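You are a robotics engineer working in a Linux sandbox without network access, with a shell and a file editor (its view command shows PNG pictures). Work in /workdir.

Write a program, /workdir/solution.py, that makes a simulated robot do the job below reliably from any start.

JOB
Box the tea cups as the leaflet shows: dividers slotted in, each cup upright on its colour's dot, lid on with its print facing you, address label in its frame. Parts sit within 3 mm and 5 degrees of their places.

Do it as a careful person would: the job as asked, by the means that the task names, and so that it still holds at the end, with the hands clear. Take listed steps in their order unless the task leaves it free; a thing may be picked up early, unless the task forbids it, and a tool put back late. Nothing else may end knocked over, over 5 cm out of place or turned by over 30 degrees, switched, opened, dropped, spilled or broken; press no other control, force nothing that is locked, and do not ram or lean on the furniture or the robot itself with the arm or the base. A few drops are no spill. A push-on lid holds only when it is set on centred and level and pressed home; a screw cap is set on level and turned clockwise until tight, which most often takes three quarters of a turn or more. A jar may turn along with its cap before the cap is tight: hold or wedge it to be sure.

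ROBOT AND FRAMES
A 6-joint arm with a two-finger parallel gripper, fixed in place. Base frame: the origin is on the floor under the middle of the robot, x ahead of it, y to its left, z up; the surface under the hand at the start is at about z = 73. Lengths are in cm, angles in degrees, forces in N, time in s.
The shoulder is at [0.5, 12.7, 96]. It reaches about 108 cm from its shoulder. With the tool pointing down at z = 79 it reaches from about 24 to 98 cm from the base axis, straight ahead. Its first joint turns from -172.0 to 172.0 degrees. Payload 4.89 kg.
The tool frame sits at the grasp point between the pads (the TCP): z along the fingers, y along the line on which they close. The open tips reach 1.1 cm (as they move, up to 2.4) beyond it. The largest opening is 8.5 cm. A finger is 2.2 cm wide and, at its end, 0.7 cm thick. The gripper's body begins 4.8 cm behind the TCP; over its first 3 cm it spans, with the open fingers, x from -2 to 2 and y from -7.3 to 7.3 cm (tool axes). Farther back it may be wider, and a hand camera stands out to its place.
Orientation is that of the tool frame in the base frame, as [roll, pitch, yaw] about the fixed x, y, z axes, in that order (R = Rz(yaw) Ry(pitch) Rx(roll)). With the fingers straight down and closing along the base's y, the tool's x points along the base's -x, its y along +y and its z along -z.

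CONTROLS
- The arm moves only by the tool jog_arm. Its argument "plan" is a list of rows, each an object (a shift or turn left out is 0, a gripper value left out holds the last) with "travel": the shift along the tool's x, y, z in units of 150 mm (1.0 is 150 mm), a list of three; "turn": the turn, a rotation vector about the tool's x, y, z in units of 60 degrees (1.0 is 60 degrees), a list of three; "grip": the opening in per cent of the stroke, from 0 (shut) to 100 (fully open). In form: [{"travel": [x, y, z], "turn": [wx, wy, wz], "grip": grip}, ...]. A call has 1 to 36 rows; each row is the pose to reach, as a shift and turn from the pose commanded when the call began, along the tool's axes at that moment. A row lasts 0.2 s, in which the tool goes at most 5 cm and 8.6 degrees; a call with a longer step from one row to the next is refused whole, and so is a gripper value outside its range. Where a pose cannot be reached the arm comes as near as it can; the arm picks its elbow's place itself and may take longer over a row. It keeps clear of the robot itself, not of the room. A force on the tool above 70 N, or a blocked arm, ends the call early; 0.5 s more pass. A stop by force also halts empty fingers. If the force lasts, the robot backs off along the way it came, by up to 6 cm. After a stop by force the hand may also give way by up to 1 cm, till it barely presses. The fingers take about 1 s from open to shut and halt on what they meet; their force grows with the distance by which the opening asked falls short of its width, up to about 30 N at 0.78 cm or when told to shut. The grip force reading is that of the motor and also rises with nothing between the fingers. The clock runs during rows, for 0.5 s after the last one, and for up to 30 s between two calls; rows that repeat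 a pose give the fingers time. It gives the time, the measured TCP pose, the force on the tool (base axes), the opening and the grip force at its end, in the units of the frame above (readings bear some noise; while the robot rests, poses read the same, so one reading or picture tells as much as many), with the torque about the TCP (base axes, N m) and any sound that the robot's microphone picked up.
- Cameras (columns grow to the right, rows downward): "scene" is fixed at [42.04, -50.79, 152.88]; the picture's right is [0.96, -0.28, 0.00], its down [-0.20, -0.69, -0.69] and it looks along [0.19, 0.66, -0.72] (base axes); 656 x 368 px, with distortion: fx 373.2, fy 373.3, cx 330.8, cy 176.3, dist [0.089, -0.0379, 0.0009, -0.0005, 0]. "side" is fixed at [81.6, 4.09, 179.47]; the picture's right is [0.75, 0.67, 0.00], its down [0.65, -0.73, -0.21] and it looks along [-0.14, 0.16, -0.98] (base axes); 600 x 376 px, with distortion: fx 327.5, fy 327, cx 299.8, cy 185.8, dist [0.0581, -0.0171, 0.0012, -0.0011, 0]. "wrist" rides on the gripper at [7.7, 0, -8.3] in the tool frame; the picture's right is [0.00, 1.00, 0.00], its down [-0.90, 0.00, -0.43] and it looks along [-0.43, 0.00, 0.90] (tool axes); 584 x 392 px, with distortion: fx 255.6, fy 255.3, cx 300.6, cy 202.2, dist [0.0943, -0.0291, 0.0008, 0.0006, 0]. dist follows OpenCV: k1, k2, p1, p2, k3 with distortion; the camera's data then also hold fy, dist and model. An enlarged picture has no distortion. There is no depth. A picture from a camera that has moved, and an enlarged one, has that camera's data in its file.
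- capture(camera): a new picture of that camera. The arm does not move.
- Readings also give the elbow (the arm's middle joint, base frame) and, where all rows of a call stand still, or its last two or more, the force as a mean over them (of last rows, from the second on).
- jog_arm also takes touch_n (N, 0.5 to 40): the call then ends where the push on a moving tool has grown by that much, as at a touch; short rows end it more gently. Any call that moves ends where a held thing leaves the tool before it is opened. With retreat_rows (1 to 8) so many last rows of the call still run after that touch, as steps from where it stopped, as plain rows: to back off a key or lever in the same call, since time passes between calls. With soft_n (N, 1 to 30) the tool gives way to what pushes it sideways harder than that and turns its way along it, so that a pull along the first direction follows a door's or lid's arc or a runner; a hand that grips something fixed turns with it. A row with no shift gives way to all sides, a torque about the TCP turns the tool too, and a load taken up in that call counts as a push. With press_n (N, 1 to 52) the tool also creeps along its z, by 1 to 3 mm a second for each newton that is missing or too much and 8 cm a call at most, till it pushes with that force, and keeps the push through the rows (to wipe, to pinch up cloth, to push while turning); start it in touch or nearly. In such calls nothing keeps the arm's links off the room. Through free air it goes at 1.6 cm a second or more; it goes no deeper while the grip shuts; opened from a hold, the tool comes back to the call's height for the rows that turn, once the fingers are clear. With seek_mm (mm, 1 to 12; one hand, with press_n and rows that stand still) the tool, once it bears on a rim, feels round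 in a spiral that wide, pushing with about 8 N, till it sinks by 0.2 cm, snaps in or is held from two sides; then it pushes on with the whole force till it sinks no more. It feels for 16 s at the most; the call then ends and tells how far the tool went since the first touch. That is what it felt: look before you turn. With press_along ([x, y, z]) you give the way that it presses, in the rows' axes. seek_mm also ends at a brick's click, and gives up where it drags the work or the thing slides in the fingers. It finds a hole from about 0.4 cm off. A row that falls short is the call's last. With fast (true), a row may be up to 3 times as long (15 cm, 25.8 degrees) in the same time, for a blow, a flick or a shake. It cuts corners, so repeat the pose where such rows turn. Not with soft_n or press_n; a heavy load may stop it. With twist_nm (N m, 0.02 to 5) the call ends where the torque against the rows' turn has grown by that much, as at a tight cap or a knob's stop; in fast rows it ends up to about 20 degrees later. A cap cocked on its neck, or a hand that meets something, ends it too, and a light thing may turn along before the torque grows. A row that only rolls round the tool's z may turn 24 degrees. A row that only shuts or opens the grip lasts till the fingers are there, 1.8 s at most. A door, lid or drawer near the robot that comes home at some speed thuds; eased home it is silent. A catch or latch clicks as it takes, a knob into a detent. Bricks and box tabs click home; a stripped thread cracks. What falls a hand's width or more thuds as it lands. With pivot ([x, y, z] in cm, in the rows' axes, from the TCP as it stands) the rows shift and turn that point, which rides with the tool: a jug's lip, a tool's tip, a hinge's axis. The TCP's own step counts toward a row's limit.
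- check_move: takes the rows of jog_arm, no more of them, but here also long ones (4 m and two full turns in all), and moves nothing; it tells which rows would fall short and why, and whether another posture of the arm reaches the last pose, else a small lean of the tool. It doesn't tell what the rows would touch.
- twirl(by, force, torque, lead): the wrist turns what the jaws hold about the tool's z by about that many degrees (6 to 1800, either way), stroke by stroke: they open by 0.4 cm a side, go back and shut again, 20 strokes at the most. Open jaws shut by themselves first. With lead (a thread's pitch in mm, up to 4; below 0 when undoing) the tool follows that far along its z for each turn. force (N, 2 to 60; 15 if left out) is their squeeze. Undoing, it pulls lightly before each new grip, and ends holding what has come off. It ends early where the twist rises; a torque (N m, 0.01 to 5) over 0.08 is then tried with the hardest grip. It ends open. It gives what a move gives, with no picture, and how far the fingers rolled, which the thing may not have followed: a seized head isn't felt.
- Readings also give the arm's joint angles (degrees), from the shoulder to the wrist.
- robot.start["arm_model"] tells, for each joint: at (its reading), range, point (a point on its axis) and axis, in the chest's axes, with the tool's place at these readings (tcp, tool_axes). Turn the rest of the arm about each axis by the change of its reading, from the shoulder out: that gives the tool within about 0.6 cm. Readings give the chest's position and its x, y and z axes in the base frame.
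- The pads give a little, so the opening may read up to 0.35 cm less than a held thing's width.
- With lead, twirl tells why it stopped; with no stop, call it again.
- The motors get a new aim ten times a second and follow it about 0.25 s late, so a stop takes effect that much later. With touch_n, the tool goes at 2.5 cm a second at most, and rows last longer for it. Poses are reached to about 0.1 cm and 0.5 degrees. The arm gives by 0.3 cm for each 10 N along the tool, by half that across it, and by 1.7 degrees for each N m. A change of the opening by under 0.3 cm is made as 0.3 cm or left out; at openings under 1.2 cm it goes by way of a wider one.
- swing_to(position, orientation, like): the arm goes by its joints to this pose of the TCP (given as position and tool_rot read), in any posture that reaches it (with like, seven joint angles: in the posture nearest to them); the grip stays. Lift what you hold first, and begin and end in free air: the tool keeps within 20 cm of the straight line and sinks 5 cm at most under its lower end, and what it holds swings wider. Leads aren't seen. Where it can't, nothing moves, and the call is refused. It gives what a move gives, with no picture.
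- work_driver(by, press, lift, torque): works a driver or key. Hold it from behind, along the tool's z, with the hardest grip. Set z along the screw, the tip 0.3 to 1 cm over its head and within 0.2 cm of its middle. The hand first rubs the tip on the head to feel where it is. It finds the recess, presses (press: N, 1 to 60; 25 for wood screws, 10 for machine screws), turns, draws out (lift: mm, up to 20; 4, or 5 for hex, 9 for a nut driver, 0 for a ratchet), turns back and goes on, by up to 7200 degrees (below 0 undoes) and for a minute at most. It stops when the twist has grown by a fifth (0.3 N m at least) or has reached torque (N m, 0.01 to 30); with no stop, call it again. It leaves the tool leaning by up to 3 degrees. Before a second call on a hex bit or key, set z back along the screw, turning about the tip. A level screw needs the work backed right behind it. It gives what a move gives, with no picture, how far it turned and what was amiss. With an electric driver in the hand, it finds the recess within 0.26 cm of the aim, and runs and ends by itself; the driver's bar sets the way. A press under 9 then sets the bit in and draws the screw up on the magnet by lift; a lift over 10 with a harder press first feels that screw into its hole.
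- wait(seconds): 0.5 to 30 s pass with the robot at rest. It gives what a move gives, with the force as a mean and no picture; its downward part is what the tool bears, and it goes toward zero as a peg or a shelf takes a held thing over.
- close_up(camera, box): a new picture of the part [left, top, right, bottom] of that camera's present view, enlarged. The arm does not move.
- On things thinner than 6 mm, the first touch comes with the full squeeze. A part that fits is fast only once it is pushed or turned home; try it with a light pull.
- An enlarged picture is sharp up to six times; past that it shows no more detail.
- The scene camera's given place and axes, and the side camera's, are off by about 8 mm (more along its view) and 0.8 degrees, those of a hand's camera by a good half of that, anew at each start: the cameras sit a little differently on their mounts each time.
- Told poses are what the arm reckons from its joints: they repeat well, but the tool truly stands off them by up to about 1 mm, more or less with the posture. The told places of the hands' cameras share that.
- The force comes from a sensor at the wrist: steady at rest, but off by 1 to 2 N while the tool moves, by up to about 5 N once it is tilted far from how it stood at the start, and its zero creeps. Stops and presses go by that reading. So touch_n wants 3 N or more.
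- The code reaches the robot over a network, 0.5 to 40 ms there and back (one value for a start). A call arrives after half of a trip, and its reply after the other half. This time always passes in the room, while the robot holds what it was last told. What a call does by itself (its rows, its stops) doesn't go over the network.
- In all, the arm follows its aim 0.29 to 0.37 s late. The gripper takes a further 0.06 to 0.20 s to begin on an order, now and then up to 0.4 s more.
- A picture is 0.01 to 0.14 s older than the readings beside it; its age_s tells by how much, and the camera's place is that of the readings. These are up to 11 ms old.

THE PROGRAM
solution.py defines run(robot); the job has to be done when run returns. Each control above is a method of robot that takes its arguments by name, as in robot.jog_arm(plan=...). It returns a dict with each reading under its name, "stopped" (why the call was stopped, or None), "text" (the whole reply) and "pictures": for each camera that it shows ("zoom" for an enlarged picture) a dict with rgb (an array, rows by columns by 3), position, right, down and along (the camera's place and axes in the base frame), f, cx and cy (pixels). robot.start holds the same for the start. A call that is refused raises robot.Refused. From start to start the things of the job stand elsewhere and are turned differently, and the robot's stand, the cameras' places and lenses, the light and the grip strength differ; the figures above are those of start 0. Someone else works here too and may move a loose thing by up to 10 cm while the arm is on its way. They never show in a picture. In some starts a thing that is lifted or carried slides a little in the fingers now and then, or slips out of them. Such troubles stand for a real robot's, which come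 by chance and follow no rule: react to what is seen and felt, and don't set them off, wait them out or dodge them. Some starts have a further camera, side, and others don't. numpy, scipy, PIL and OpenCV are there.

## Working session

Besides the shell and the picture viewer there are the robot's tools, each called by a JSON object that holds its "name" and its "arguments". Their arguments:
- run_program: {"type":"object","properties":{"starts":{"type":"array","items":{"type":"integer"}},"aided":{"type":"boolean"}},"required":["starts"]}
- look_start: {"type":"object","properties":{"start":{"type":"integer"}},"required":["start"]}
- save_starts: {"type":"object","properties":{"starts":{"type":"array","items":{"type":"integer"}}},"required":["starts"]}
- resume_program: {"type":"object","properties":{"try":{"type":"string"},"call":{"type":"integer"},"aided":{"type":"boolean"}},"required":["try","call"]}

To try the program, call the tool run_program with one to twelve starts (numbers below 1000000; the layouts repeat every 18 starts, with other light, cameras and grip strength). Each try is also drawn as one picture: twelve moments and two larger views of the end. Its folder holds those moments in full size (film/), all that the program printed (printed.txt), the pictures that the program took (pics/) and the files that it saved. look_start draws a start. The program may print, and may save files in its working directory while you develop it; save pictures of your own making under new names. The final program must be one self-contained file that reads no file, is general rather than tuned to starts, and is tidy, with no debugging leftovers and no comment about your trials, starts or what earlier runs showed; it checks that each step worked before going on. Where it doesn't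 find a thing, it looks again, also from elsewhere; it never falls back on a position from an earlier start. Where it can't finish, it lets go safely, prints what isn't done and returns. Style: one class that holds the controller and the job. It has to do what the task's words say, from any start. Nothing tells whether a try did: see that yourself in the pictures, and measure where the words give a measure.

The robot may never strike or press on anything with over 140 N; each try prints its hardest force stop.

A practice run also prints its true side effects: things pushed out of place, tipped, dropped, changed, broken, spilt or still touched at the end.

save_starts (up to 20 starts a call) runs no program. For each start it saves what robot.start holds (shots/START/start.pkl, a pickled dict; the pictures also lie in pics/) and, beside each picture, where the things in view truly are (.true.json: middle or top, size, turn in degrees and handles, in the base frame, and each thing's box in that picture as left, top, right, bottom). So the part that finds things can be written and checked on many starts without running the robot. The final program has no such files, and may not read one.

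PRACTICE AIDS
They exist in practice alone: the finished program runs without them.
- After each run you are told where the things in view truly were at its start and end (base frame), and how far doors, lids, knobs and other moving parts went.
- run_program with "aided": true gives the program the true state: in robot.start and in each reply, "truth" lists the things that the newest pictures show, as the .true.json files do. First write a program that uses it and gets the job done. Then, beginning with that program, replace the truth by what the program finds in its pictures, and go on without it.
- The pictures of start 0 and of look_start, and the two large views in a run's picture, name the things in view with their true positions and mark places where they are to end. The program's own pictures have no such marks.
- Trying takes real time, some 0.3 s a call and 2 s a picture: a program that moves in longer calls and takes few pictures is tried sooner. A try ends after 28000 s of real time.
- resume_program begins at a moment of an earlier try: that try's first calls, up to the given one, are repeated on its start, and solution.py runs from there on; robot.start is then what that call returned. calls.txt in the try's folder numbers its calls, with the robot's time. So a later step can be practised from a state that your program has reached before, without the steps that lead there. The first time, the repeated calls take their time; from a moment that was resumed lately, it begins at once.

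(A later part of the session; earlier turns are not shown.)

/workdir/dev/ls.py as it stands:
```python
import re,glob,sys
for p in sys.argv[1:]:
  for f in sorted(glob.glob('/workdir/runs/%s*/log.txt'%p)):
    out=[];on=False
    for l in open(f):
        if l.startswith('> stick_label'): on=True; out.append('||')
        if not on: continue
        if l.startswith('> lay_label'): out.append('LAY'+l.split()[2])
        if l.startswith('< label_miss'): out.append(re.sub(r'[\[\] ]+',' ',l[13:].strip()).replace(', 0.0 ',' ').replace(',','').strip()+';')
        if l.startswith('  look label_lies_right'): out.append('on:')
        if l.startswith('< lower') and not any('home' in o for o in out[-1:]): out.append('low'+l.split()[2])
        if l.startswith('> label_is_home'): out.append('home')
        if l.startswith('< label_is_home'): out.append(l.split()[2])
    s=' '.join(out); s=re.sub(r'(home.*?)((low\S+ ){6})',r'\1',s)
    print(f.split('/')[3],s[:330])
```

```bash
cd /workdir && python3 dev/ls.py 060 && ls runs | tail -20 && cat src/30_job.py
```

```text
060_start110 || LAY#350 -0.22 0.16 -1.10; -0.15 -0.11 0.04; -0.02 -0.02 0.47; low2.10 home on: 0.01 0.0 0.54; on: 0.0 0.0 0.53; True
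060_start115 || LAY#309 -0.03 0.05 -0.18; low1.74 home on: -0.08 0.05 -0.10; on: -0.07 0.05 -0.03; True
060_start121 || LAY#376 -0.07 -0.04 0.07; low1.67 home on: 0.02 0.0 0.21; on: 0.02 -0.0 0.30; True
060_start130 || LAY#362 -0.08 -0.11 0.10; low1.69 home on: 0.16 -0.06 0.01; on: 0.17 -0.06 0.02; True
060_start146 || LAY#317 -0.25 -0.06 0.49; -0.03 -0.03 -0.14; low1.93 home on: -0.0 0.05 -0.07; on: 0.0 0.05 -0.14; True
060_start157 || LAY#321 0.04 0.03 -0.15; low1.71 home on: 1.91 0.04 -0.69; False || home on: 1.91 0.04 -0.68; False || home on: 1.9 0.04 -0.79; False || home on: 1.91 0.04 -0.76; False || home on: 1.91 0.04 -0.76; False
060_start167 || LAY#356 -0.03 0.04 -0.48; low1.72 home on: 2.85 0.08 0.53; False || home on: 2.84 0.08 0.48; False || home on: 2.84 0.08 0.51; False || home on: 2.84 0.08 0.51; False || home on: 2.85 0.09 0.37; False
060_start171 || LAY#382 0.02 -0.19 0.22; 0.19 0.04 -1.58; 0.05 0.01 -0.21; low1.81 home on: 3.4 0.02 1.64; False || home on: 3.39 0.02 1.75; False || home on: 3.39 0.02 1.77; False || home on: 3.4 0.02 1.71; False || home on: 3.39 0.02 1.67; False
060_start187 || LAY#309 -0.03 0.01 -1.64; 0.09 0.0 -0.27; low1.71 home on: 1.03 -0.02 1.13; False || home on: 1.03 -0.02 1.05; False || home on: 1.03 -0.03 1.11; False || home on: 1.03 -0.03 1.12; False || home on: 1.03 -0.03 1.17; False
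060_start189 || LAY#344 -0.09 -0.14 0.24; 0.01 0.15 -1.90; 0.15 -0.18 1.04; 0.09 0.2 -1.47; 0.06 0.03 0.17; low1.56 home on: 0.02 -0.05 1.43; on: 0.02 -0.05 1.41; True
060_start53 || LAY#325 -0.12 -0.19 0.33; 0.09 0.05 -1.01; low1.81 home on: 0.29 0.01 -0.21; on: 0.29 0.0 -0.24; True
060_start63 || LAY#342 0.05 0.16 -1.20; -0.06 -0.07 0.49; low1.61 home on: -0.03 -0.11 0.79; on: -0.03 -0.11 0.74; True
052_start54
053_start54
054_start54
055_start54
056_start54
057_start54
058_start54
059_start54
060_start110
060_start115
060_start121
060_start130
060_start146
060_start157
060_start167
060_start171
060_start187
060_start189
060_start53
060_start63

    # ---------------------------------------------------------------- the table

    def on_table(self, point):
        """A place given along the box's axes from its middle, with its height over the table."""
        return self.in_box(point) - Z * FLOOR

    def beyond_box(self, points):
        local = (np.asarray(points) - self.box) @ self.box_axes
        return outside(local[..., 0], local[..., 1], BOX_HALF)

    def survey(self, wide=False):
        """Look over the table round the box and note where the parts are."""
        xs, ys = ((-22, -3, 16), np.linspace(-40, 40, 5)) if wide else ((-14, 10), np.linspace(-30, 30, 4))
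        views = [self.look_at(self.on_table([x, y, 5]), 44 if wide else 38, 0, 8, 8)
                 for row, x in enumerate(xs) for y in ys[::(-1) ** row]]
        half = np.array([40, 56] if wide else [31, 46])
        self.cups = self.upright_cups(views, self.on_table([-2, 0, 0]), half)
        self.dividers = self.standing_dividers(views)
        self.lid = self.lid_in(views, self.on_table([-2, 0, 0]), half + 4)
        self.labels = [label for label in find_labels(views, self.on_table([-4, 0, LABEL_HEIGHT]), half - 2)[:3]
                       if label.score > 0.7]
        if self.leaflet is None:
            leaflet = find_leaflet(views, self.on_table([17, 0, 0.5]), (11, 50))
            self.leaflet = leaflet if leaflet.score > 0.4 else None
        self.note_fallen_cups(views, self.on_table([-2, 0, 0]), half)

    def note_fixtures(self):
        """The racks under the dividers, and the stretch of table that the box and the cups show to be there."""
        self.racks = list(self.dividers)
        places = (np.array([self.box] + [thing.place for thing in self.cups + self.dividers]) - self.box) @ self.box_axes
        self.ground = places.min(0) + 2, places.max(0) - 2

    def clearance(self, points, but=None):
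        """For each point, about how far it is from the nearest thing on the table."""
        blocks = [(self.on_table([0, 0, WALL]), self.box_yaw, BOX_HALF + 0.8)]
        blocks += [(at_height(rack.place, self.table + RACK_HEIGHT), rack.yaw, (0.2 * rack.length + 2, 1.2))
                   for rack in self.racks]
        if self.lid:
            blocks += [(self.lid.place, self.lid.yaw, LID_HALF),
                       (self.lid.place + Z * HANDLE_HEIGHT, self.lid.yaw, HANDLE_HALF)]
        blocks += [(label.place, label.yaw, LABEL_HALF + 1) for label in self.labels[:1]]
        gaps = []
        for top, yaw, half in blocks:
            local = (points - top) @ turn(Z, yaw)
            gaps.append(np.maximum(outside(local[..., 0], local[..., 1], half), local[..., 2]))
        for cup in self.cups:
            if cup is not but:
                offset = points - cup_middle(cup)
                gaps.append(outside(offset @ cup.axis, np.linalg.norm(np.cross(offset, cup.axis), axis=-1),
                                    (CUP_HEIGHT / 2, CUP_RADIUS)))
        if self.leaflet:
            beside = np.abs((points - self.leaflet.place) @ turn(Z, self.leaflet.yaw) @ Y) - LEAFLET_WIDTH / 2
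            gaps.append(np.maximum(beside, self.over_leaflet(points)) - 0.4)
        return np.min(gaps, axis=0)

    def room(self, place, axes, opening, but=None):
        """The least gap round the hand and wrist on the way straight down to a pose."""
        rises = np.arange(0, 10, 3)[:, None, None] * Z
        hand, joints = place + hand_points(opening) @ axes.T, self.posture(place, axes).joints
        return min(min(self.clearance(points + rises, but).min(), points[:, 2].min() - self.table) - radius
                   for points, radius in ((hand, 0.0), (joints, 6.5)))

    def room_to_work(self, place, axes, opening, but=None):
        """The same gap, if the arm reaches the pose and can lift from it."""
        reached = self.reaches(place, axes) and self.reaches(place + Z * 4.5, axes, 0.1)
        return self.room(place, axes, opening, but) if reached else -np.inf

    # ---------------------------------------------------------------- the dividers

    def standing_dividers(self, views):
        """The dividers that stand beside the box; the long one's rack is not taken for a short one."""
        def candidates(length, least):
            return [divider for divider in find_dividers(views, self.on_table([-4, 0, RACK_TOP]), (26, 42), length)
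                    if divider.score > least and self.beyond_box(divider.place) > 0]

        found = candidates(LONG, 0.55)[:1]
        long_racks = [rack for rack in found + self.racks if rack.length == LONG]
        for divider in candidates(SHORT, 0.45):
            if (all(flat(divider.place - rack.place) > LONG / 2 for rack in long_racks)
                    and all(flat(divider.place - other.place) > 2 for other in found)):
                found.append(divider)
        return found

    def slot_divider(self, length, top, yaw):
        """Fetch a divider and slide it into the grooves; its top edge is to end at top, along the yaw."""
        divider = next((divider for divider in self.dividers if divider.length == length), None)
        if divider is None:
            raise Trouble("no divider was found")
        self.dividers = [other for other in self.dividers if other is not divider]
        grip = np.array([0.0 if length == LONG else 2.2, 0.0, 1.7 - tip_reach(DIVIDER_THICKNESS)])
        sides = [side for side in wrap(divider.yaw + np.array([0, 180]))
                 if abs(self.posture(divider.place, facing(side)).roll) < ROLL_LIMIT - 8]
        divider.yaw = max(sides, key=lambda side: self.posture(divider.place + facing(side) @ grip, facing(side)).spare
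                          - 0.01 * abs(side - yaw))
        divider = measure_divider(self.look_at(divider.place, 13 + 0.44 * length, divider.yaw, 8, -3), divider)
        if divider is None:
            raise Trouble("a divider is not where it was seen")
        axes = facing(divider.yaw)
        place = divider.place + axes @ grip
        self.travel(place + Z * 3, axes, 12, 1.8)
        self.grip(place, DIVIDER_THICKNESS, "a divider")
        axes = facing(yaw)
        place = top + axes @ grip
        self.travel(place + Z * (DIVIDER_HEIGHT + 1.5), axes, 13.5)
        if length == LONG:
            enough, step, wall = 0.9, 0.3, self.box_axes @ X * (0.35 - BOX_HALF[0])
        else:
            enough, step = DIVIDER_HEIGHT / 2 + 0.05, 0.15
            wall = at_height(self.in_box(Y * (0.35 - BOX_HALF[1])) - top, 0)
        self.slide_in(place, axes, enough, step, partial(self.level_divider, place + Z * DIVIDER_HEIGHT, axes, wall))
        self.release()

    def level_divider(self, over, axes, wall, left):
        """A divider that did not stop at the rim's height has tilted in the fingers: press it level on a wall."""
        if abs(left - DIVIDER_HEIGHT + 0.2) > 0.3:
            self.travel(over + wall + Z * 3.2, axes, over[2] + 3.2 - self.table)
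            self.lower(over + wall - Z * 0.6, 10, 0.2)
            self.travel(over + Z, axes, over[2] + 1 - self.table)

    def divider_is_home(self, length, top, yaw):
        """Push on both halves of the divider and feel whether its top edge is level with the walls."""
        return all(-0.35 < self.push_down(top + turn(Z, yaw) @ X * side * 0.28 * length, 8) < 0.1 for side in (1, -1))

    # ---------------------------------------------------------------- the cups

    def upright_cups(self, views, centre, half):
        """The cups that stand on the table round the centre, and in the box."""
        cups = [cup for cup in find_cups(views, at_height(centre, self.table + CUP_HEIGHT), half)
                if self.beyond_box(cup.place) > 0]
        if self.beyond_box(centre) < np.min(half):
            cups += [cup for cup in find_cups(views, self.in_box(Z * CUP_HEIGHT), BOX_HALF + 3)
                     if self.beyond_box(cup.place) < 0 and cup.share > 0.5]
        return cups

    def note_fallen_cups(self, views, centre, half):
        """While cups are missing from the list, add those that lie on their sides on the table or on the box."""
        for rise, half in ((0, half), (WALL, BOX_HALF + 4), (FLOOR + CUP_HEIGHT, BOX_HALF + 4)):
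            if len(self.cups) < len(CELLS):
                for place, yaw, _ in find_fallen_cups(views, centre + Z * (rise + CUP_RADIUS), half):
                    if len(self.cups) < len(CELLS) and self.clearance(place - Z * 0.5) > 1.2:
                        self.cups += filter(None, [fit_fallen_cup(views, place, yaw)])

    def measure_fallen_cup(self, cup):
        """The lying cup, seen closely from three sides."""
        middle = cup_middle(cup)
        views = [self.look_at(middle, 24, yaw, 10, 10) for yaw in (-50, 0, 50)]
        self.cups = [other for other in self.cups if other is not cup]
        seen = fit_fallen_cup(views, middle, heading(cup.axis))
        if not seen or seen.colour != cup.colour:
            raise Trouble(f"a fallen {cup.colour} cup is not where it was seen")
        self.cups.append(seen)
        return seen

    def cup_near(self, place, distance):
        return min((cup for cup in self.cups if flat(cup.place - place) < distance), default=None,
                   key=lambda cup: flat(cup.place - place))

    def note_cups(self, view, near):
        """Bring the list of cups up to date with a picture; returns the cup that stands near a place, if any."""
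        found = [cup for cup in self.upright_cups([view], near, 13)
                 if flat(cup.place - near) < 2.4 or not self.cup_near(cup.place, 2.4)]
        self.cups = found + [cup for cup in self.cups if flat(cup.place - near) > 2.4]
        return self.cup_near(near, 2.4)

    @staticmethod
    def cup_grip(cup, axes):
        """Where the TCP goes to take the cup."""
        depth = 0.9 + 1.1 * np.linalg.norm(np.cross(axes[:, 2], cup.axis))
        return cup.place - cup.axis * depth - axes[:, 2] * (tip_reach(2 * CUP_RADIUS) - 1.0)

    def cup_play(self, cup):
        """How much wider than the cup the jaws are to stand round it."""
        return 0.75 if self.beyond_box(cup.place) < 0 else 1.8

    def plan_cup_grip(self, cup):
        """The tool axes, as nearly along the cup as may be, that reach it with room round the hand."""
        def cost(axes):
            slant = angle_between(-axes[:, 2], cup.axis)
            return (slant > 2) + slant / 45 + 4 * abs(axes[2, 1]) + abs(abs(heading(-axes[:, 0])) - 45) / 400

        if upright(cup):
            yaws, leans = np.arange(-175, 180, 5), (0, 12, -12, 24, -24)
        else:
            yaws, leans = heading(cup.axis) + np.array([0, 180]), range(-24, 25, 4)
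        best = (-2.0, None)
        for axes in sorted((facing(*angles) for angles in product(yaws, range(-65, 66, 5), leans)), key=cost):
            if 7.5 - cost(axes) < best[0]:
                break
            room = self.room_to_work(self.cup_grip(cup, axes), axes, 2 * CUP_RADIUS + self.cup_play(cup), cup)
            best = max(best, (12 * min(room, 0.5) + min(room, 1.5) - cost(axes), axes), key=lambda pair: pair[0])
        if best[1] is None:
            raise Trouble(f"there is no room to take a {cup.colour} cup")
        return best[1]

    def take_cup(self, cup):
        """Grip the cup, with fresh looks at it on the way. Returns the cup as it sits between the pads."""
        standing, colour = upright(cup), cup.colour
        if not standing:
            cup = self.measure_fallen_cup(cup)
        axes = self.plan_cup_grip(cup)
        for rise, height in ((9, 15), (4.5, 0)):
            self.travel(self.cup_grip(cup, axes) + Z * rise, axes, height, 2 * CUP_RADIUS + self.cup_play(cup))
            if standing:
                cup = self.note_cups(self.look(), cup.place)
            if cup is None or cup.colour != colour:
                raise Trouble(f"a {colour} cup is not where it was seen")
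        place = self.cup_grip(cup, axes)
        self.move(place + Z * 3.5)
        self.grip(place, 2 * CUP_RADIUS - 0.1, f"a {colour} cup", round(3 * abs(axes[2, 1]), 1))
        self.cups = [other for other in self.cups if other is not cup]
        squared = rotation_onto(cup.axis, cup.axis - axes[:, 1] * (axes[:, 1] @ cup.axis))
        pinch = axes[:, 2] * (tip_reach(2 * CUP_RADIUS) - 1.0)
        rim = self.aim + pinch + squared @ (cup.place - place - pinch)
        return SimpleNamespace(place=rim, axis=squared @ cup.axis, colour=colour)

    def put_cup(self, cup, rim, rotation):
        """Carry the held cup over, turned by the rotation, and set it down with its rim's middle at this place."""
        place, axes = rim + rotation @ (self.aim - cup.place), rotation @ self.aim_axes
        cup = SimpleNamespace(place=rim, axis=rotation @ cup.axis, colour=cup.colour)
        height = FLOOR + 2 * CUP_HEIGHT + 1.6 + place[2] - rim[2]
        self.travel(at_height(place, self.table + height), axes, height)
        if self.lower(place - Z * 0.3, step=0.5) > 1.6:
            raise Trouble(f"a {cup.colour} cup did not go down")
        self.release(self.cup_play(cup))
        self.cups.append(cup)

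    def free_spots(self, near):
        """Places on clear table where the upright hand reaches, the best first."""
        low, high = self.ground
        spots = self.on_table(level_grid(at_height((low + high) / 2, 0), (high - low)[:2] / 2, 1.5).reshape(-1, 3))
        gaps = self.clearance(spots + Z * 1.5) - CUP_RADIUS
        order = np.argsort(flat(spots - near) / 30 - np.minimum(gaps, 3.5))
        return [spots[k] for k in order if gaps[k] > 1 and self.reaches(spots[k] + Z * 7, facing(), 3)]

    def set_cup_aside(self, cup):
        """Stand the held cup on clear table; if the hand is too slanted for that, lay it with its mouth to the robot."""
        spots = self.free_spots(cup.place)[:120:3]
        for righting, middle, yaws in (
                (rotation_onto(cup.axis, Z), CUP_HEIGHT / 2, (0, 30, -30, 60, -60, 90, -90, 135, -135, 180)),
                (turn(Z, 180 - heading(cup.axis)), CUP_RADIUS, (0, 25, -25, 50, -50))):
            best = (0.3, None, None)
            for spot, yaw in product(spots, yaws):
                rotation = turn(Z, yaw) @ righting
                rim = spot + Z * middle + rotation @ cup.axis * CUP_HEIGHT / 2
                room = self.room_to_work(rim + rotation @ (self.aim - cup.place), rotation @ self.aim_axes, STROKE - 2)
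                best = max(best, (min(room, 1.5) - abs(yaw) / 500, rim, rotation), key=lambda entry: entry[0])
                if best[0] > 1.2:
                    break
            if best[1] is not None:
                self.put_cup(cup, *best[1:])
                return
        raise Trouble(f"there is no room to set a {cup.colour} cup down")

    def loose_cup(self, colour):
        """The cup of this colour to pack next."""
        packed = [self.cup_near(self.in_box(CELLS[cell]), 2) for cell, dot in enumerate(self.dot_colours) if dot == colour]
        cups = [cup for cup in self.cups if cup.colour == colour and all(cup is not other for other in packed)]
        if not cups:
            raise Trouble(f"no {colour} cup was found")
        return min(cups, key=lambda cup: (not upright(cup), flat(cup.place - self.arm.shoulder)))

    def pack_cup(self, cell):
        """Bring a cup to the cell; one that the upright hand can't take is first set down where it can."""
        colour, rim = self.dot_colours[cell], self.in_box(CELLS[cell] + Z * CUP_HEIGHT)
        for _ in range(5):
            on_box = next((cup for cup in self.cups if not upright(cup) and self.beyond_box(cup_middle(cup)) < 1), None)
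            cup = self.take_cup(on_box or self.cup_near(rim, 2) or self.loose_cup(colour))
            if cup.colour == colour and cup.axis[2] > 0.99 and self.aim_axes[2, 2] < -0.999:
                yaw = heading(-self.aim_axes[:, 0]) - self.box_yaw
                self.put_cup(cup, rim, turn(Z, np.copysign(45, yaw) - yaw))
                return
            self.set_cup_aside(cup)

    def cup_is_home(self, cell):
        """Look whether a cup of the dot's colour stands upright on it."""
        rim = self.in_box(CELLS[cell] + Z * CUP_HEIGHT)
        if np.linalg.norm(self.aim - rim - Z * 5) > 1.5:
            self.travel(rim + Z * 5, facing(self.box_yaw), 16)
        self.set_jaws(STROKE)
        cup = self.note_cups(self.look(), rim)
        return bool(cup) and cup.colour == self.dot_colours[cell] and flat(cup.place - rim) < 0.22

    # ---------------------------------------------------------------- the lid

    def lid_in(self, views, centre, half):
        """The lid, lying on the table or on something."""
        lid = max((find_lid(views, at_height(centre, self.table + LID_HEIGHT + rise), half) for rise in (0, 1.2, 3, 5, 7.5)),
                  key=lambda lid: lid.score)
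        lid.axes = turn(Z, lid.yaw)
        return lid if lid.score > 1.0 else None

    def measure_lid(self, near):
        """Look closely at the lid whose top is near this place."""
        views = [self.look_at(near, 26, 0, 12, 8)]
        self.lid = self.lid_in(views, near, 24)
        if self.lid:
            frame = self.lid.place + self.lid.axes @ X * FRAME_AT
            views += [self.look_at(frame + Y * y, 19, 0, 18, 4) for y in (-6, 6)]
            self.lid = fit_lid(views, self.lid, (1.2, 0.6, 0.3, 0.15))
        return self.lid

    def close_lid(self):
        lid = self.lid and self.measure_lid(self.lid.place)
        if not lid:
            raise Trouble("the lid was not found")
        hold = Z * (HANDLE_HEIGHT + tip_reach(2 * HANDLE_HALF[1]) - 2.0)
        self.travel(lid.place + lid.axes @ (hold + Z * 4), lid.axes @ facing(180), lid.place[2] - self.table + 9, 4.5)
        lid = fit_lid([self.look()], lid, (0.6, 0.3, 0.15))
        if not lid:
            raise Trouble("the lid is not where it was seen")
        self.grip(lid.place + lid.axes @ hold, 2 * HANDLE_HALF[1], "the lid")
        seat, seat_axes = self.on_table([0, 0, LID_SEAT + LID_HEIGHT]), turn(Z, self.box_yaw - 90)
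        place, axes = seat + hold, seat_axes @ facing(180)
        self.travel(place + Z * 8.2, axes, max(place[2] + 8.2, self.aim[2] + 3) - self.table)
        at, turned = self.pose()
        lid = fit_lid([self.look()], SimpleNamespace(place=at - hold, axes=turned @ facing(180).T), (1.2, 0.6, 0.3, 0.15))
        if not lid:
            raise Trouble("the lid has shifted in the fingers")
        axes = axes @ turn(Y, -turn_vector(turned.T @ lid.axes @ facing(180))[1])
        place = seat + axes @ turned.T @ (at - lid.place)
        self.home_in(place + Z * 8, axes)
        if self.lower(place + Z * (WALL - LID_SEAT + 1.0)) > 0.3:
            raise Trouble("the lid does not pass the cups")
        self.feel_in(place)
        self.lower(self.aim - Z * 1.5, 15, 0.3)
        self.release(3)
        self.lid = SimpleNamespace(place=seat, axes=seat_axes, yaw=self.box_yaw - 90)

    def lid_is_home(self):
        """Look whether the lid sits on the box the right way round, and push both its ends home."""
        seat = self.on_table([0, 0, LID_SEAT + LID_HEIGHT])
        lid = self.measure_lid(seat)
        if not lid or flat(lid.place - seat) > 0.5 or abs(wrap(lid.yaw - self.box_yaw + 90)) > 3:
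            return False
        heights = [self.push_down(seat + self.box_axes @ Y * y, 12) for y in (FRAME_AT, -FRAME_AT)]
        return max(np.abs(heights)) < 0.25

    # ---------------------------------------------------------------- the label

    def holds_label(self):
        return 0.01 < self.reading["opening"] < 0.3

    def see_label(self, near, distance, yaw, pitch, thirds):
        """A picture of the place from this side, and the label in it, if the outline of these thirds is clear."""
        view = self.look_at(near, distance, yaw, pitch, 4)
        fits = (fit_label(view, guess, thirds) for guess in find_labels([view], near, 12)[:3])
        return view, next(filter(None, fits), None)

    def measure_label(self):
        """Look closely at the label on its block, from one side after another till its outline is clear."""
        for guess, side in product(self.labels, ((0, 20), (0, 0), (60, 15), (-60, 15))):
            _, label = self.see_label(guess.place, 17, *side, (-1, 0))
            if label:
                return label
        raise Trouble("the label was not found")

    def take_label(self):
        """Pinch the end of the label that stands out over its block; the hand follows that end as it turns up."""
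        label = self.measure_label()
        axes = pinching(label.yaw, 45)
        fold = label.place - turn(Z, label.yaw) @ X * LABEL_THIRD / 2

        def place(opening):
            return fold - axes[:, 2] * (tip_reach(opening) + np.sqrt(LABEL_THIRD ** 2 - opening ** 2 / 4) - LABEL_PINCH)

        self.travel(place(3.5) - axes[:, 2] * 3.5, axes, 20, 5.0)
        self.move(place(3.5), step=0.7)
        for opening in (3.5, 3.0, 2.4, 1.6):
            self.move(place(opening), opening=opening)
        self.move(place(0))
        self.set_jaws(0)
        self.move(self.aim + Z * 5)

    def frame(self):
        """The label's place on the closed box."""
        middle = self.on_table([0, -FRAME_AT, LID_SEAT + LID_HEIGHT])
        return SimpleNamespace(place=middle, yaw=self.box_yaw - 90)

    def label_miss(self, view, label):
        """How far the label lies off the frame in a picture, along it and across, and its turn; None for no label."""
        frame = fit_level([view], rectangle(FRAME_HALF), self.frame(), (0.5, 0.25, 0.12), gold_line)
        frame = frame if frame.share > 0.4 else self.frame()
        return label and ((label.place - frame.place) @ turn(Z, frame.yaw), wrap(label.yaw - frame.yaw))

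    def lay_label(self):
        """Let the label down into the frame, far end first, and again till it lies right; then stand the hand up."""
        goal = self.frame()
        goal.pinch = LABEL_PINCH - 0.1
        place, axes = label_path(goal, LETTING_DOWN)[0]
        self.travel(place + Z * 0.6, axes, 22)
        for tries_left in range(7, -1, -1):
            if not self.holds_label():
                raise Trouble("the label is not in the fingers")
            self.go(label_path(goal, LETTING_DOWN))
            view = self.look()
            miss = self.label_miss(view, fit_label(view, self.frame(), (1,), 1.0))
            if not tries_left or miss and flat(miss[0]) < 0.13 and abs(miss[1]) < 1.5:
                break
            self.go(label_path(goal, LETTING_DOWN[::-1]))
            if miss:
                (beyond, beside, _), turned = miss
                goal.pinch = np.clip(goal.pinch - beyond, 0.2, LABEL_THIRD - 0.1)
                goal.place = goal.place - turn(Z, goal.yaw) @ Y * 0.8 * beside
                goal.yaw -= 0.7 * turned
        self.go(label_path(goal, STANDING_UP))

    def leave_label(self):
        """Press the label on with the front fingertip, and draw the other finger off its glued side."""
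        self.set_jaws(0.6)
        self.lower(self.aim - Z * 2.4, 8, 0.2)
        self.move(self.aim + self.box_axes @ [0, 0.8, 3.2], step=0.15)
        self.move(self.aim + Z * 4)

    def stick_label(self):
        """Fetch the label and lay it in its frame, again if it stays on a finger."""
        self.take_label()
        for _ in range(3):
            self.lay_label()
            self.leave_label()
            self.set_jaws(0)
            if not self.holds_label():
                return

    def label_lies_right(self):
        miss = self.label_miss(*self.see_label(self.frame().place, 16, 0, 20, (-1, 0, 1)))
        return bool(miss) and flat(miss[0]) < 0.3 and abs(miss[1]) < 5

    def label_is_home(self):
        """Look whether the label lies in its frame, press it on all over and look again."""
        if not self.label_lies_right():
            return False
        for third in (-1, 0, 1):
            for side in (-1, 1):
                self.push_down(self.frame().place + self.box_axes @ [1.2 * side, third * LABEL_THIRD, 0], 10)
        return self.label_lies_right()

    # ---------------------------------------------------------------- the job

    def steps(self):
        """The leaflet's steps, each a list of parts with how the part is put in and how that is checked."""
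        def part(name, put, check, *arguments):
            return SimpleNamespace(name=name, put=partial(put, *arguments), check=partial(check, *arguments), tries=0)

        def divider(name, length, y, yaw):
            top = self.on_table([0, y, FLOOR + DIVIDER_HEIGHT])
            return part(name, self.slot_divider, self.divider_is_home, length, top, self.box_yaw + yaw)

        cups = [part(f"cup {cell + 1} ({colour})", self.pack_cup, self.cup_is_home, cell)
                for cell, colour in enumerate(self.dot_colours)]
        return [[divider("the long divider", LONG, 0, 90)],
                [divider(f"short divider {k + 1}", SHORT, y, 0) for k, y in enumerate(NOTCHES)],
                cups[:5], cups[5:],
                [part("the lid", self.close_lid, self.lid_is_home)],
                [part("the label", self.stick_label, self.label_is_home)]]

    def complete(self, parts):
        """Put in the parts of one step and strike them off. One that fails its check gets another turn at the end."""
        while parts:
            part = parts[0]
            trouble = Trouble(f"{part.name} does not sit in its place")
            try:
                part.put()
            except Trouble as raised:
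                trouble = raised
                self.stand_clear()
            with suppress(Trouble):
                if part.check():
                    parts.pop(0)
                    continue
            part.tries += 1
            if part.tries == TRIES:
                raise trouble
            parts.append(parts.pop(0))
            self.survey(wide=part.tries % 2 == 0)

    def work(self):
        steps = []
        try:
            self.find_box()
            self.survey()
            self.note_fixtures()
            steps = self.steps()
            for parts in steps:
                self.complete(parts)
            print("Done: the cups are boxed, the lid is on and the label is in its frame.")
        except (Trouble, self.robot.Refused) as trouble:
            left = ", ".join(part.name for parts in steps for part in parts)
            print(f"Stopped: {trouble}. Not done: {left or 'the dividers, the cups, the lid, the label'}.")
        with suppress(self.robot.Refused):
            self.stand_clear()


def run(robot):
    CupBoxer(robot).work()
```

```bash
cd /workdir && cat src/00_head.py src/20_ctrl.py
```

```text
"""Pack ten tea cups into their gift box: dividers, cups, lid, address label.

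Lengths are in cm, angles in degrees, forces in N; places are in the base frame.
"""
from contextlib import suppress
from functools import partial
from itertools import product
from types import SimpleNamespace

import cv2
import numpy as np
from scipy import ndimage
from scipy.optimize import least_squares
from scipy.signal import fftconvolve
from scipy.spatial.transform import Rotation

X, Y, Z = np.eye(3)

# The hand; a step is the way gone in one row of a move.
STROKE = 8.5
CAMERA_AT = np.array([7.7, 0.0, -8.3])
CAMERA_TILT = 25.4
ROLL_LIMIT = 168.0
FREE_STEP, CARRY_STEP = 3.4, 1.0
TRIES = 5

# The box; heights count from the table, and the far row of cells comes first.
TABLE_ABOUT = 73.0
FLOOR, WALL = 1.3, 5.3
PITCH = 4.9
DOT_RADIUS = 1.41
BOX_HALF = np.array([5.57, 12.9])
CELLS = np.array([[row * PITCH / 2, col * PITCH, 0.0] for row in (1, -1) for col in range(-2, 3)])
HUES = {"red": 358, "yellow": 45, "green": 140, "blue": 220}

# The parts.
LONG, SHORT = 25.0, 10.3
NOTCHES = PITCH * np.array([-1.5, -0.5, 0.5, 1.5])
DIVIDER_HEIGHT, DIVIDER_THICKNESS = 4.0, 0.3
RACK_TOP, RACK_HEIGHT = 4.48, 2.2
CUP_HEIGHT, CUP_WAIST, CUP_RADIUS, CUP_BORE, CUP_FOOT = 6.2, 5.3, 2.1, 1.75, 1.66
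LID_HALF, LID_HEIGHT, LID_SEAT = np.array([13.25, 5.93]), 6.9, 1.2
HANDLE_HALF, HANDLE_HEIGHT = np.array([3.1, 0.7]), 2.7
FRAME_AT, FRAME_HALF, FRAME_LINE = 8.42, np.array([4.1, 2.9]), 0.2
LABEL_HALF, LABEL_HEIGHT = np.array([3.7, 2.5]), 3.52
LABEL_THIRD, LABEL_PINCH = 2.47, 2.05
LEAFLET_WIDTH, LEAFLET_LEAN = 42.8, 60.0

# Slopes of the label's far, middle and near third as it is let down, and as the hand then stands up over it.
LETTING_DOWN = np.vstack([np.linspace((62, 62, 62), (0, 21, 62), 12), (0, 15, 62), (0, 10, 62)])
STANDING_UP = np.linspace((0, 10, 62), (0, 4, 91), 9)

# Shifts along the box's x and y, and twists, tried in turn where a part meets a rim.
NUDGES = np.array([(0, 0, 0), (0, 1, 0), (0, -1, 0), (1, 0, 0), (-1, 0, 0), (0, 0, 1), (0, 0, -1), (1, 1, 0), (-1, -1, 0),
                   (-1, 1, 0), (1, -1, 0), (0, 2, 0), (0, -2, 0), (2, 0, 0), (-2, 0, 0)]) * (0.12, 0.11, 0.5)

class Trouble(Exception):
    """A step did not work."""


class CupBoxer:
    """The arm's controller and the packing job."""

    def __init__(self, robot):
        self.robot = robot
        self.reading = robot.start
        self.aim, self.aim_axes = self.pose()
        self.mount = np.zeros(6)
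        self.balance = np.ones(3)
        self.table = TABLE_ABOUT
        self.box = self.box_axes = self.box_yaw = self.dot_colours = None
        self.lid = self.leaflet = self.ground = self.load = None
        self.cups, self.dividers, self.racks, self.labels = [], [], [], []
        self.measure_arm(robot.start)

    # ---------------------------------------------------------------- the arm

    def measure_arm(self, start):
        """Link lengths from the arm's model."""
        model = start["arm_model"]
        points, axes = np.array(model["point"]), np.array(model["axis"])
        side = axes[1]

        def in_plane(vector):
            return np.linalg.norm(vector - side * (vector @ side))

        wrist = points[5] + axes[5] * ((points[6] - points[5]) @ axes[5])
        self.arm = SimpleNamespace(
            shoulder=np.array(start["chest position"]) + points[0],
            length=in_plane(points[3] - points[1]) + in_plane(points[4] - points[3]),
            offset=(wrist - points[0]) @ side,
            link=np.linalg.norm(wrist - points[5]),
            tool=np.linalg.norm(np.array(model["tcp"]) - wrist))

    def posture(self, place, axes):
        """How the arm stands for a pose: the reach left over, the last joint's angle and the wrist's joints."""
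        arm = self.arm
        wrist = place - axes[:, 2] * arm.tool
        out = wrist - arm.shoulder
        side = turn(Z, heading(out) - np.degrees(np.arcsin(min(1.0, arm.offset / flat(out))))) @ Y
        link = np.cross(axes[:, 2], side)
        link /= np.linalg.norm(link)
        bend = wrist - link * arm.link
        forearm = bend - side * arm.offset
        roll = np.degrees(np.arctan2(axes[:, 1] @ link, -axes[:, 0] @ link))
        return SimpleNamespace(spare=arm.length - np.linalg.norm(forearm - arm.shoulder), roll=roll,
                               joints=np.array([wrist, bend, (bend + forearm) / 2, forearm]))

    def reaches(self, place, axes, spare=0.3):
        posture = self.posture(place, axes)
        return posture.spare > spare and abs(posture.roll) < ROLL_LIMIT

    def within_reach(self, place, axes, spare=1.0):
        """The place, drawn toward the robot as far as the arm needs."""
        place = np.array(place, float)
        inward = at_height(self.arm.shoulder - place, 0)
        inward /= np.linalg.norm(inward)
        for _ in range(200):
            if self.posture(place, axes).spare > spare:
                break
            place += inward * 0.25
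        return place

    def pose(self):
        return (np.array(self.reading["position"], float),
                Rotation.from_euler("xyz", self.reading["tool_rot"], degrees=True).as_matrix())

    def follow(self, poses, opening=None, free=True, **options):
        """Run through the poses, one to a row. Returns why the arm stopped early, or None."""
        while poses:
            rows = []
            for place, axes in poses[:36]:
                rotation = turn_vector(self.aim_axes.T @ axes)
                if np.linalg.norm(rotation) > 140:
                    break
                rows.append({"travel": (self.aim_axes.T @ (place - self.aim) / 15).tolist(),
                             "turn": (rotation / 60).tolist()})
            if opening is not None:
                rows[0]["grip"] = float(np.clip(100 * opening / STROKE, 0, 100))
            self.reading = self.robot.jog_arm(plan=rows, **options)
            self.aim, self.aim_axes = poses[len(rows) - 1]
            poses = poses[len(rows):]
            place, axes = self.pose()
            twist = turn_vector(axes @ self.aim_axes.T)
            miss = max(np.linalg.norm(place - self.aim) / 0.25, np.linalg.norm(twist) / 0.7)
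            stop = self.reading["stopped"] or (free and miss > 3 and "the arm fell short")
            if stop or free:
                # The rows count from the robot's own aim, so the aim kept here is eased toward the readings.
                trust = 1.0 if stop or miss > 1 else 0.2
                self.aim = self.aim + trust * (place - self.aim)
                self.aim_axes = turn(twist, trust) @ self.aim_axes
            self.check_load()
            if stop:
                return stop
        return None

    def holds(self, width):
        return width - min(0.45, width / 2) < self.reading["opening"] < width + 0.3 and self.reading["finger_force"] > 5

    def check_load(self):
        """Raise a trouble if the thing that should be in the jaws is gone."""
        if self.load and not self.holds(self.load.width):
            load, self.load = self.load, None
            self.set_jaws(0)
            if not self.holds(load.width):
                raise Trouble(f"{load.name} slipped out of the fingers")
            self.load = load

    def line(self, start, start_axes, place, axes, step):
        """Poses along a straight line; the tool rolls the way round that its last joint allows."""
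        swing = turn_vector(rotation_onto(start_axes[:, 2], axes[:, 2]))
        roll = turn_vector((turn(swing, 1) @ start_axes).T @ axes)[2]
        joint_roll = self.posture(place, axes).roll - self.posture(start, start_axes).roll
        roll = joint_roll + wrap(roll - joint_roll)
        count = int(np.ceil(max(np.linalg.norm(place - start) / step,
                                np.hypot(roll, np.linalg.norm(swing)) / min(8.0, 3 * step + 2), 1)))
        return [(start + (place - start) * t, turn(swing, t) @ start_axes @ turn(Z, roll * t))
                for t in np.arange(1, count + 1) / count]

    def move(self, place, axes=None, opening=None, step=CARRY_STEP):
        """Go straight through free air."""
        poses = self.line(self.aim, self.aim_axes, place, self.aim_axes if axes is None else axes, step)
        self.go(poses, opening)

    def go(self, poses, opening=None):
        stop = self.follow(poses + poses[-1:], opening)
        if stop:
            raise Trouble(f"a move ended early: {stop}")

    def home_in(self, place, axes):
        """Go to a pose nearby and take out what the arm is left off by."""
        for _ in range(3):
            self.move(place, axes, step=0.5)
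            at, turned = self.pose()
            if np.linalg.norm(at - place) < 0.05 and np.linalg.norm(turn_vector(turned.T @ axes)) < 0.16:
                break
            self.aim, self.aim_axes = at, turned

    def travel(self, place, axes, height, opening=None):
        """Rise to this height over the table, cross over in front of the leaflet and come down to the pose."""
        start = at_height(self.aim, max(self.table + height, self.aim[2]))
        end = at_height(place, max(self.table + height, place[2]))
        corners = [(start, self.aim_axes), (end, axes), (place, axes)]
        if self.leaflet and (flat(end - start) > 6 or np.linalg.norm(turn_vector(axes.T @ self.aim_axes)) > 10):
            corners[1:1] = [(self.before_leaflet(*corner), corner[1]) for corner in corners[:2]]
        poses = [(self.aim, self.aim_axes)]
        for corner in corners:
            if np.linalg.norm(corner[0] - poses[-1][0]) > 0.01 or not np.allclose(corner[1], poses[-1][1]):
                poses += self.line(*poses[-1], *corner, CARRY_STEP if self.load else FREE_STEP)
        self.go([(self.within_reach(p, a, 0.1), a) for p, a in poses[1:] or poses], opening)

    def before_leaflet(self, place, axes):
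        """The place, drawn toward the robot till the hand can turn there without meeting the leaflet's plane."""
        points = np.array([place - Z * 7, place, place - axes[:, 2] * 8.5, *self.posture(place, axes).joints])
        gaps = self.over_leaflet(points) - [2.5, 6, 11, 8, 8, 8, 8]
        return place + X * min(0.0, gaps.min()) / np.sin(np.radians(LEAFLET_LEAN))

    def over_leaflet(self, points):
        return (points - self.leaflet.place) @ turn(Z, self.leaflet.yaw) @ turn(Y, -LEAFLET_LEAN) @ Z

    def lower(self, place, force=4, step=0.4):
        """Go to the place until the tool touches. Returns how far above it the tool ends."""
        self.follow(self.line(self.aim, self.aim_axes, place, self.aim_axes, step), touch_n=force, free=False)
        return self.pose()[0][2] - place[2]

    def set_jaws(self, opening):
        self.follow([(self.aim, self.aim_axes)] * 3, opening, free=False)

    def grip(self, place, width, name, askew=0.0):
        """Come down to the place and close the jaws on a thing of this width.

        A thing that may sit askew, and so much wider, is raised a little so that the pads can square it up.
        """
        if self.lower(place, force=5, step=0.5) > 0.3:
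            raise Trouble(f"the fingers met something above {name}")
        opening = self.reading["opening"]
        self.set_jaws(0)
        if askew and width - 0.45 < self.reading["opening"] < width + askew:
            self.aim = self.pose()[0]
            self.move(self.aim + Z, step=0.2)
        if not self.holds(width):
            self.lower(place)
            self.set_jaws(opening)
            raise Trouble(f"the jaws missed {name}")
        self.load = SimpleNamespace(name=name, width=width, place=place, axes=self.aim_axes)

    def release(self, play=1.3):
        """Open the jaws by the play and rise clear of what they held."""
        self.load = None
        self.set_jaws(self.reading["opening"] + play)
        self.move(self.within_reach(self.aim + Z * 4.5, self.aim_axes, 0.1), step=1.5)

    def slide_in(self, place, axes, enough, step=0.3, after_miss=None):
        """Lower the held part from just over its place till it is within enough of it, nudging it past rims."""
        for x, y, twist in NUDGES:
            goal = place + self.box_axes @ [x, y, 0]
            self.home_in(at_height(goal, self.aim[2]), turn(Z, twist) @ axes)
            left = self.lower(goal - Z * 0.15, step=step) - 0.15
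            if left < enough:
                return
            self.move(self.aim + Z * 0.8, step=0.4)
            if after_miss:
                after_miss(left)
        raise Trouble(f"{self.load.name} does not go into its place")

    def feel_in(self, place):
        """Lower the held part to its place; where it meets a rim, let the arm feel round for the way in."""
        for _ in range(4):
            if self.lower(place - Z * 0.3, step=0.3) < 1.3:
                return
            self.follow([(self.aim, self.aim_axes)] * 3, free=False, press_n=10, seek_mm=4)
            self.aim, self.aim_axes = self.pose()
        raise Trouble(f"{self.load.name} does not go into its place")

    def push_down(self, top, force):
        """Push with the shut fingertips on a surface that belongs at top. Returns how far above that it ends."""
        place = top + Z * tip_reach(0)
        self.travel(place + Z * 3.2, facing(self.box_yaw + 45), place[2] + 3.2 - self.table, 0)
        return self.lower(place - Z * 0.8, force, 0.3) - 0.8

    def stand_clear(self):
        """Put a held thing back where it was taken, let go and rise."""
        with suppress(Trouble):
            if self.load:
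                self.travel(self.load.place + Z * 4, self.load.axes, self.aim[2] - self.table + 7)
                self.slide_in(self.load.place, self.load.axes, 1.0)
        with suppress(Trouble):
            if self.load:
                self.release()
            self.move(self.within_reach(at_height(self.aim, max(self.aim[2], self.table + 16)), self.aim_axes, 0.1))

    # ---------------------------------------------------------------- the cameras

    def look(self):
        picture = self.robot.capture(camera="wrist")["pictures"]["wrist"]
        view = make_view(picture, self.mount, self.reading["opening"])
        view.rgb /= self.balance
        return view

    def viewpoint(self, target, distance, yaw=0.0, pitch=0.0, above=0.0):
        """The pose from which the wrist camera has the target at this distance, so many degrees above its middle."""
        axes = facing(yaw, pitch)
        sight = axes @ turn(Y, above - CAMERA_TILT) @ Z
        return target - sight * distance - axes @ CAMERA_AT, axes

    def look_at(self, target, distance, yaw=0.0, pitch=0.0, above=0.0):
        """Look from that viewpoint, or from the nearest one that is in reach and clear, with the jaws open."""
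        for pitch in np.arange(pitch, -46, -5):
            place, axes = self.viewpoint(target, distance, yaw, pitch, above)
            if flat(self.within_reach(place, axes) - place) < 0.1 * distance:
                break
        place = self.within_reach(place, axes)
        while self.leaflet and self.room(place, axes, STROKE) < 1.5:
            place = self.within_reach(place + Z - X / 2, axes)
        self.travel(place, axes, 18, STROKE)
        return self.look()

    # ---------------------------------------------------------------- the box

    def in_box(self, point):
        return self.box + np.asarray(point, float) @ self.box_axes.T

    def box_guesses(self):
        """Places where a picture shows something like the dots, the clearest first; then from further viewpoints."""
        views = [make_view(picture) for picture in self.robot.start["pictures"].values()]
        for y in (None, 10, -25, 40, -50):
            if y is not None:
                self.travel(np.array([60, y, self.table + 45]), facing(), 35, STROKE)
                views = [self.look()]
            guesses = [find_dot_grid(view, [72, 0], (40, 70)) for view in views]
            for score, centre, yaw in sorted(guesses, key=lambda guess: -guess[0]):
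                if score > 5.5:
                    yield centre, yaw

    def find_box(self):
        for centre, yaw in self.box_guesses():
            place, axes = self.viewpoint(centre, 38, 0, 12)
            self.travel(self.within_reach(place, axes), axes, 30, STROKE)
            score, centre, yaw = find_dot_grid(self.look(), centre, 25)
            if score > 6 and self.calibrate(centre, yaw):
                return
        raise Trouble("the box was not found")

    def calibrate(self, centre, yaw):
        """Fit the box's pose and the wrist camera's mounting to the dots, seen from several sides."""
        views = [self.look_at(centre, distance, side, pitch, 4) for side, pitch, distance in (
            (45, 15, 28), (90, 22, 33), (90, -8, 31), (0, 12, 25), (-45, 15, 28), (-90, 22, 33), (-90, -8, 31))]
        views += [self.look_at(centre + Y * y, 30, 0, 16, 4) for y in (-15, 15)]
        guesses = [find_dot_grid(view, centre, 16) for view in views]
        dots = [middle + CELLS @ turn(Z, turned).T for _, middle, turned in guesses]
        state = np.concatenate([np.zeros(6), centre, [0, 0, yaw]])

        def layout(state):
            for view in views:
                remount(view, state[:6])
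            return state[6:9] + CELLS @ turn(state[9:], 1).T

        for reach in (0.6, 0.3):
            seen = [(view, cell, find_dot(view, dot, reach)) for view, guess in zip(views, dots)
                    for cell, dot in enumerate(guess)]
            seen = [(view, cell, project(view, dot)) for view, cell, dot in seen if dot is not None]
            if len(seen) < 25:
                return False

            def misfit(state):
                model = layout(state)
                return np.concatenate([project(view, model[cell]) - pixel for view, cell, pixel in seen]
                                      + [0.2 * state[:6], 0.3 * state[9:11]])

            fit = least_squares(misfit, state, loss="cauchy" if reach < 0.5 else "soft_l1", f_scale=0.4)
            state = fit.x
            dots = [layout(state)] * len(views)
        if len({cell for _, cell, _ in seen}) < len(CELLS) or np.median(np.abs(fit.fun)) > 0.5:
            return False
        self.mount, self.box, self.box_yaw, self.box_axes = state[:6], state[6:9], state[11], turn(Z, state[11])
        self.table = self.box[2] - FLOOR
        pixels = np.concatenate([view.rgb[::4, ::4].reshape(-1, 3) for view in views]) + 1
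        self.balance = self.balance * np.median(pixels / pixels.mean(1, keepdims=True), axis=0)
        self.dot_colours = [self.dot_colour([view for view, c, _ in seen if c == cell], dots[0][cell])
                            for cell in range(len(CELLS))]
        return True

    @staticmethod
    def dot_colour(views, dot):
        """The dot's colour, taken against the floor round it."""
        points = dot + circle(16)[None] * np.array([0.5, 0.9, 1.8])[:, None, None]
        colours = [sample(view, points) for view in views]
        return colour_name(np.array([200 * rgb[:2] / np.median(rgb[2] + 1, axis=0) for rgb in colours]))
```

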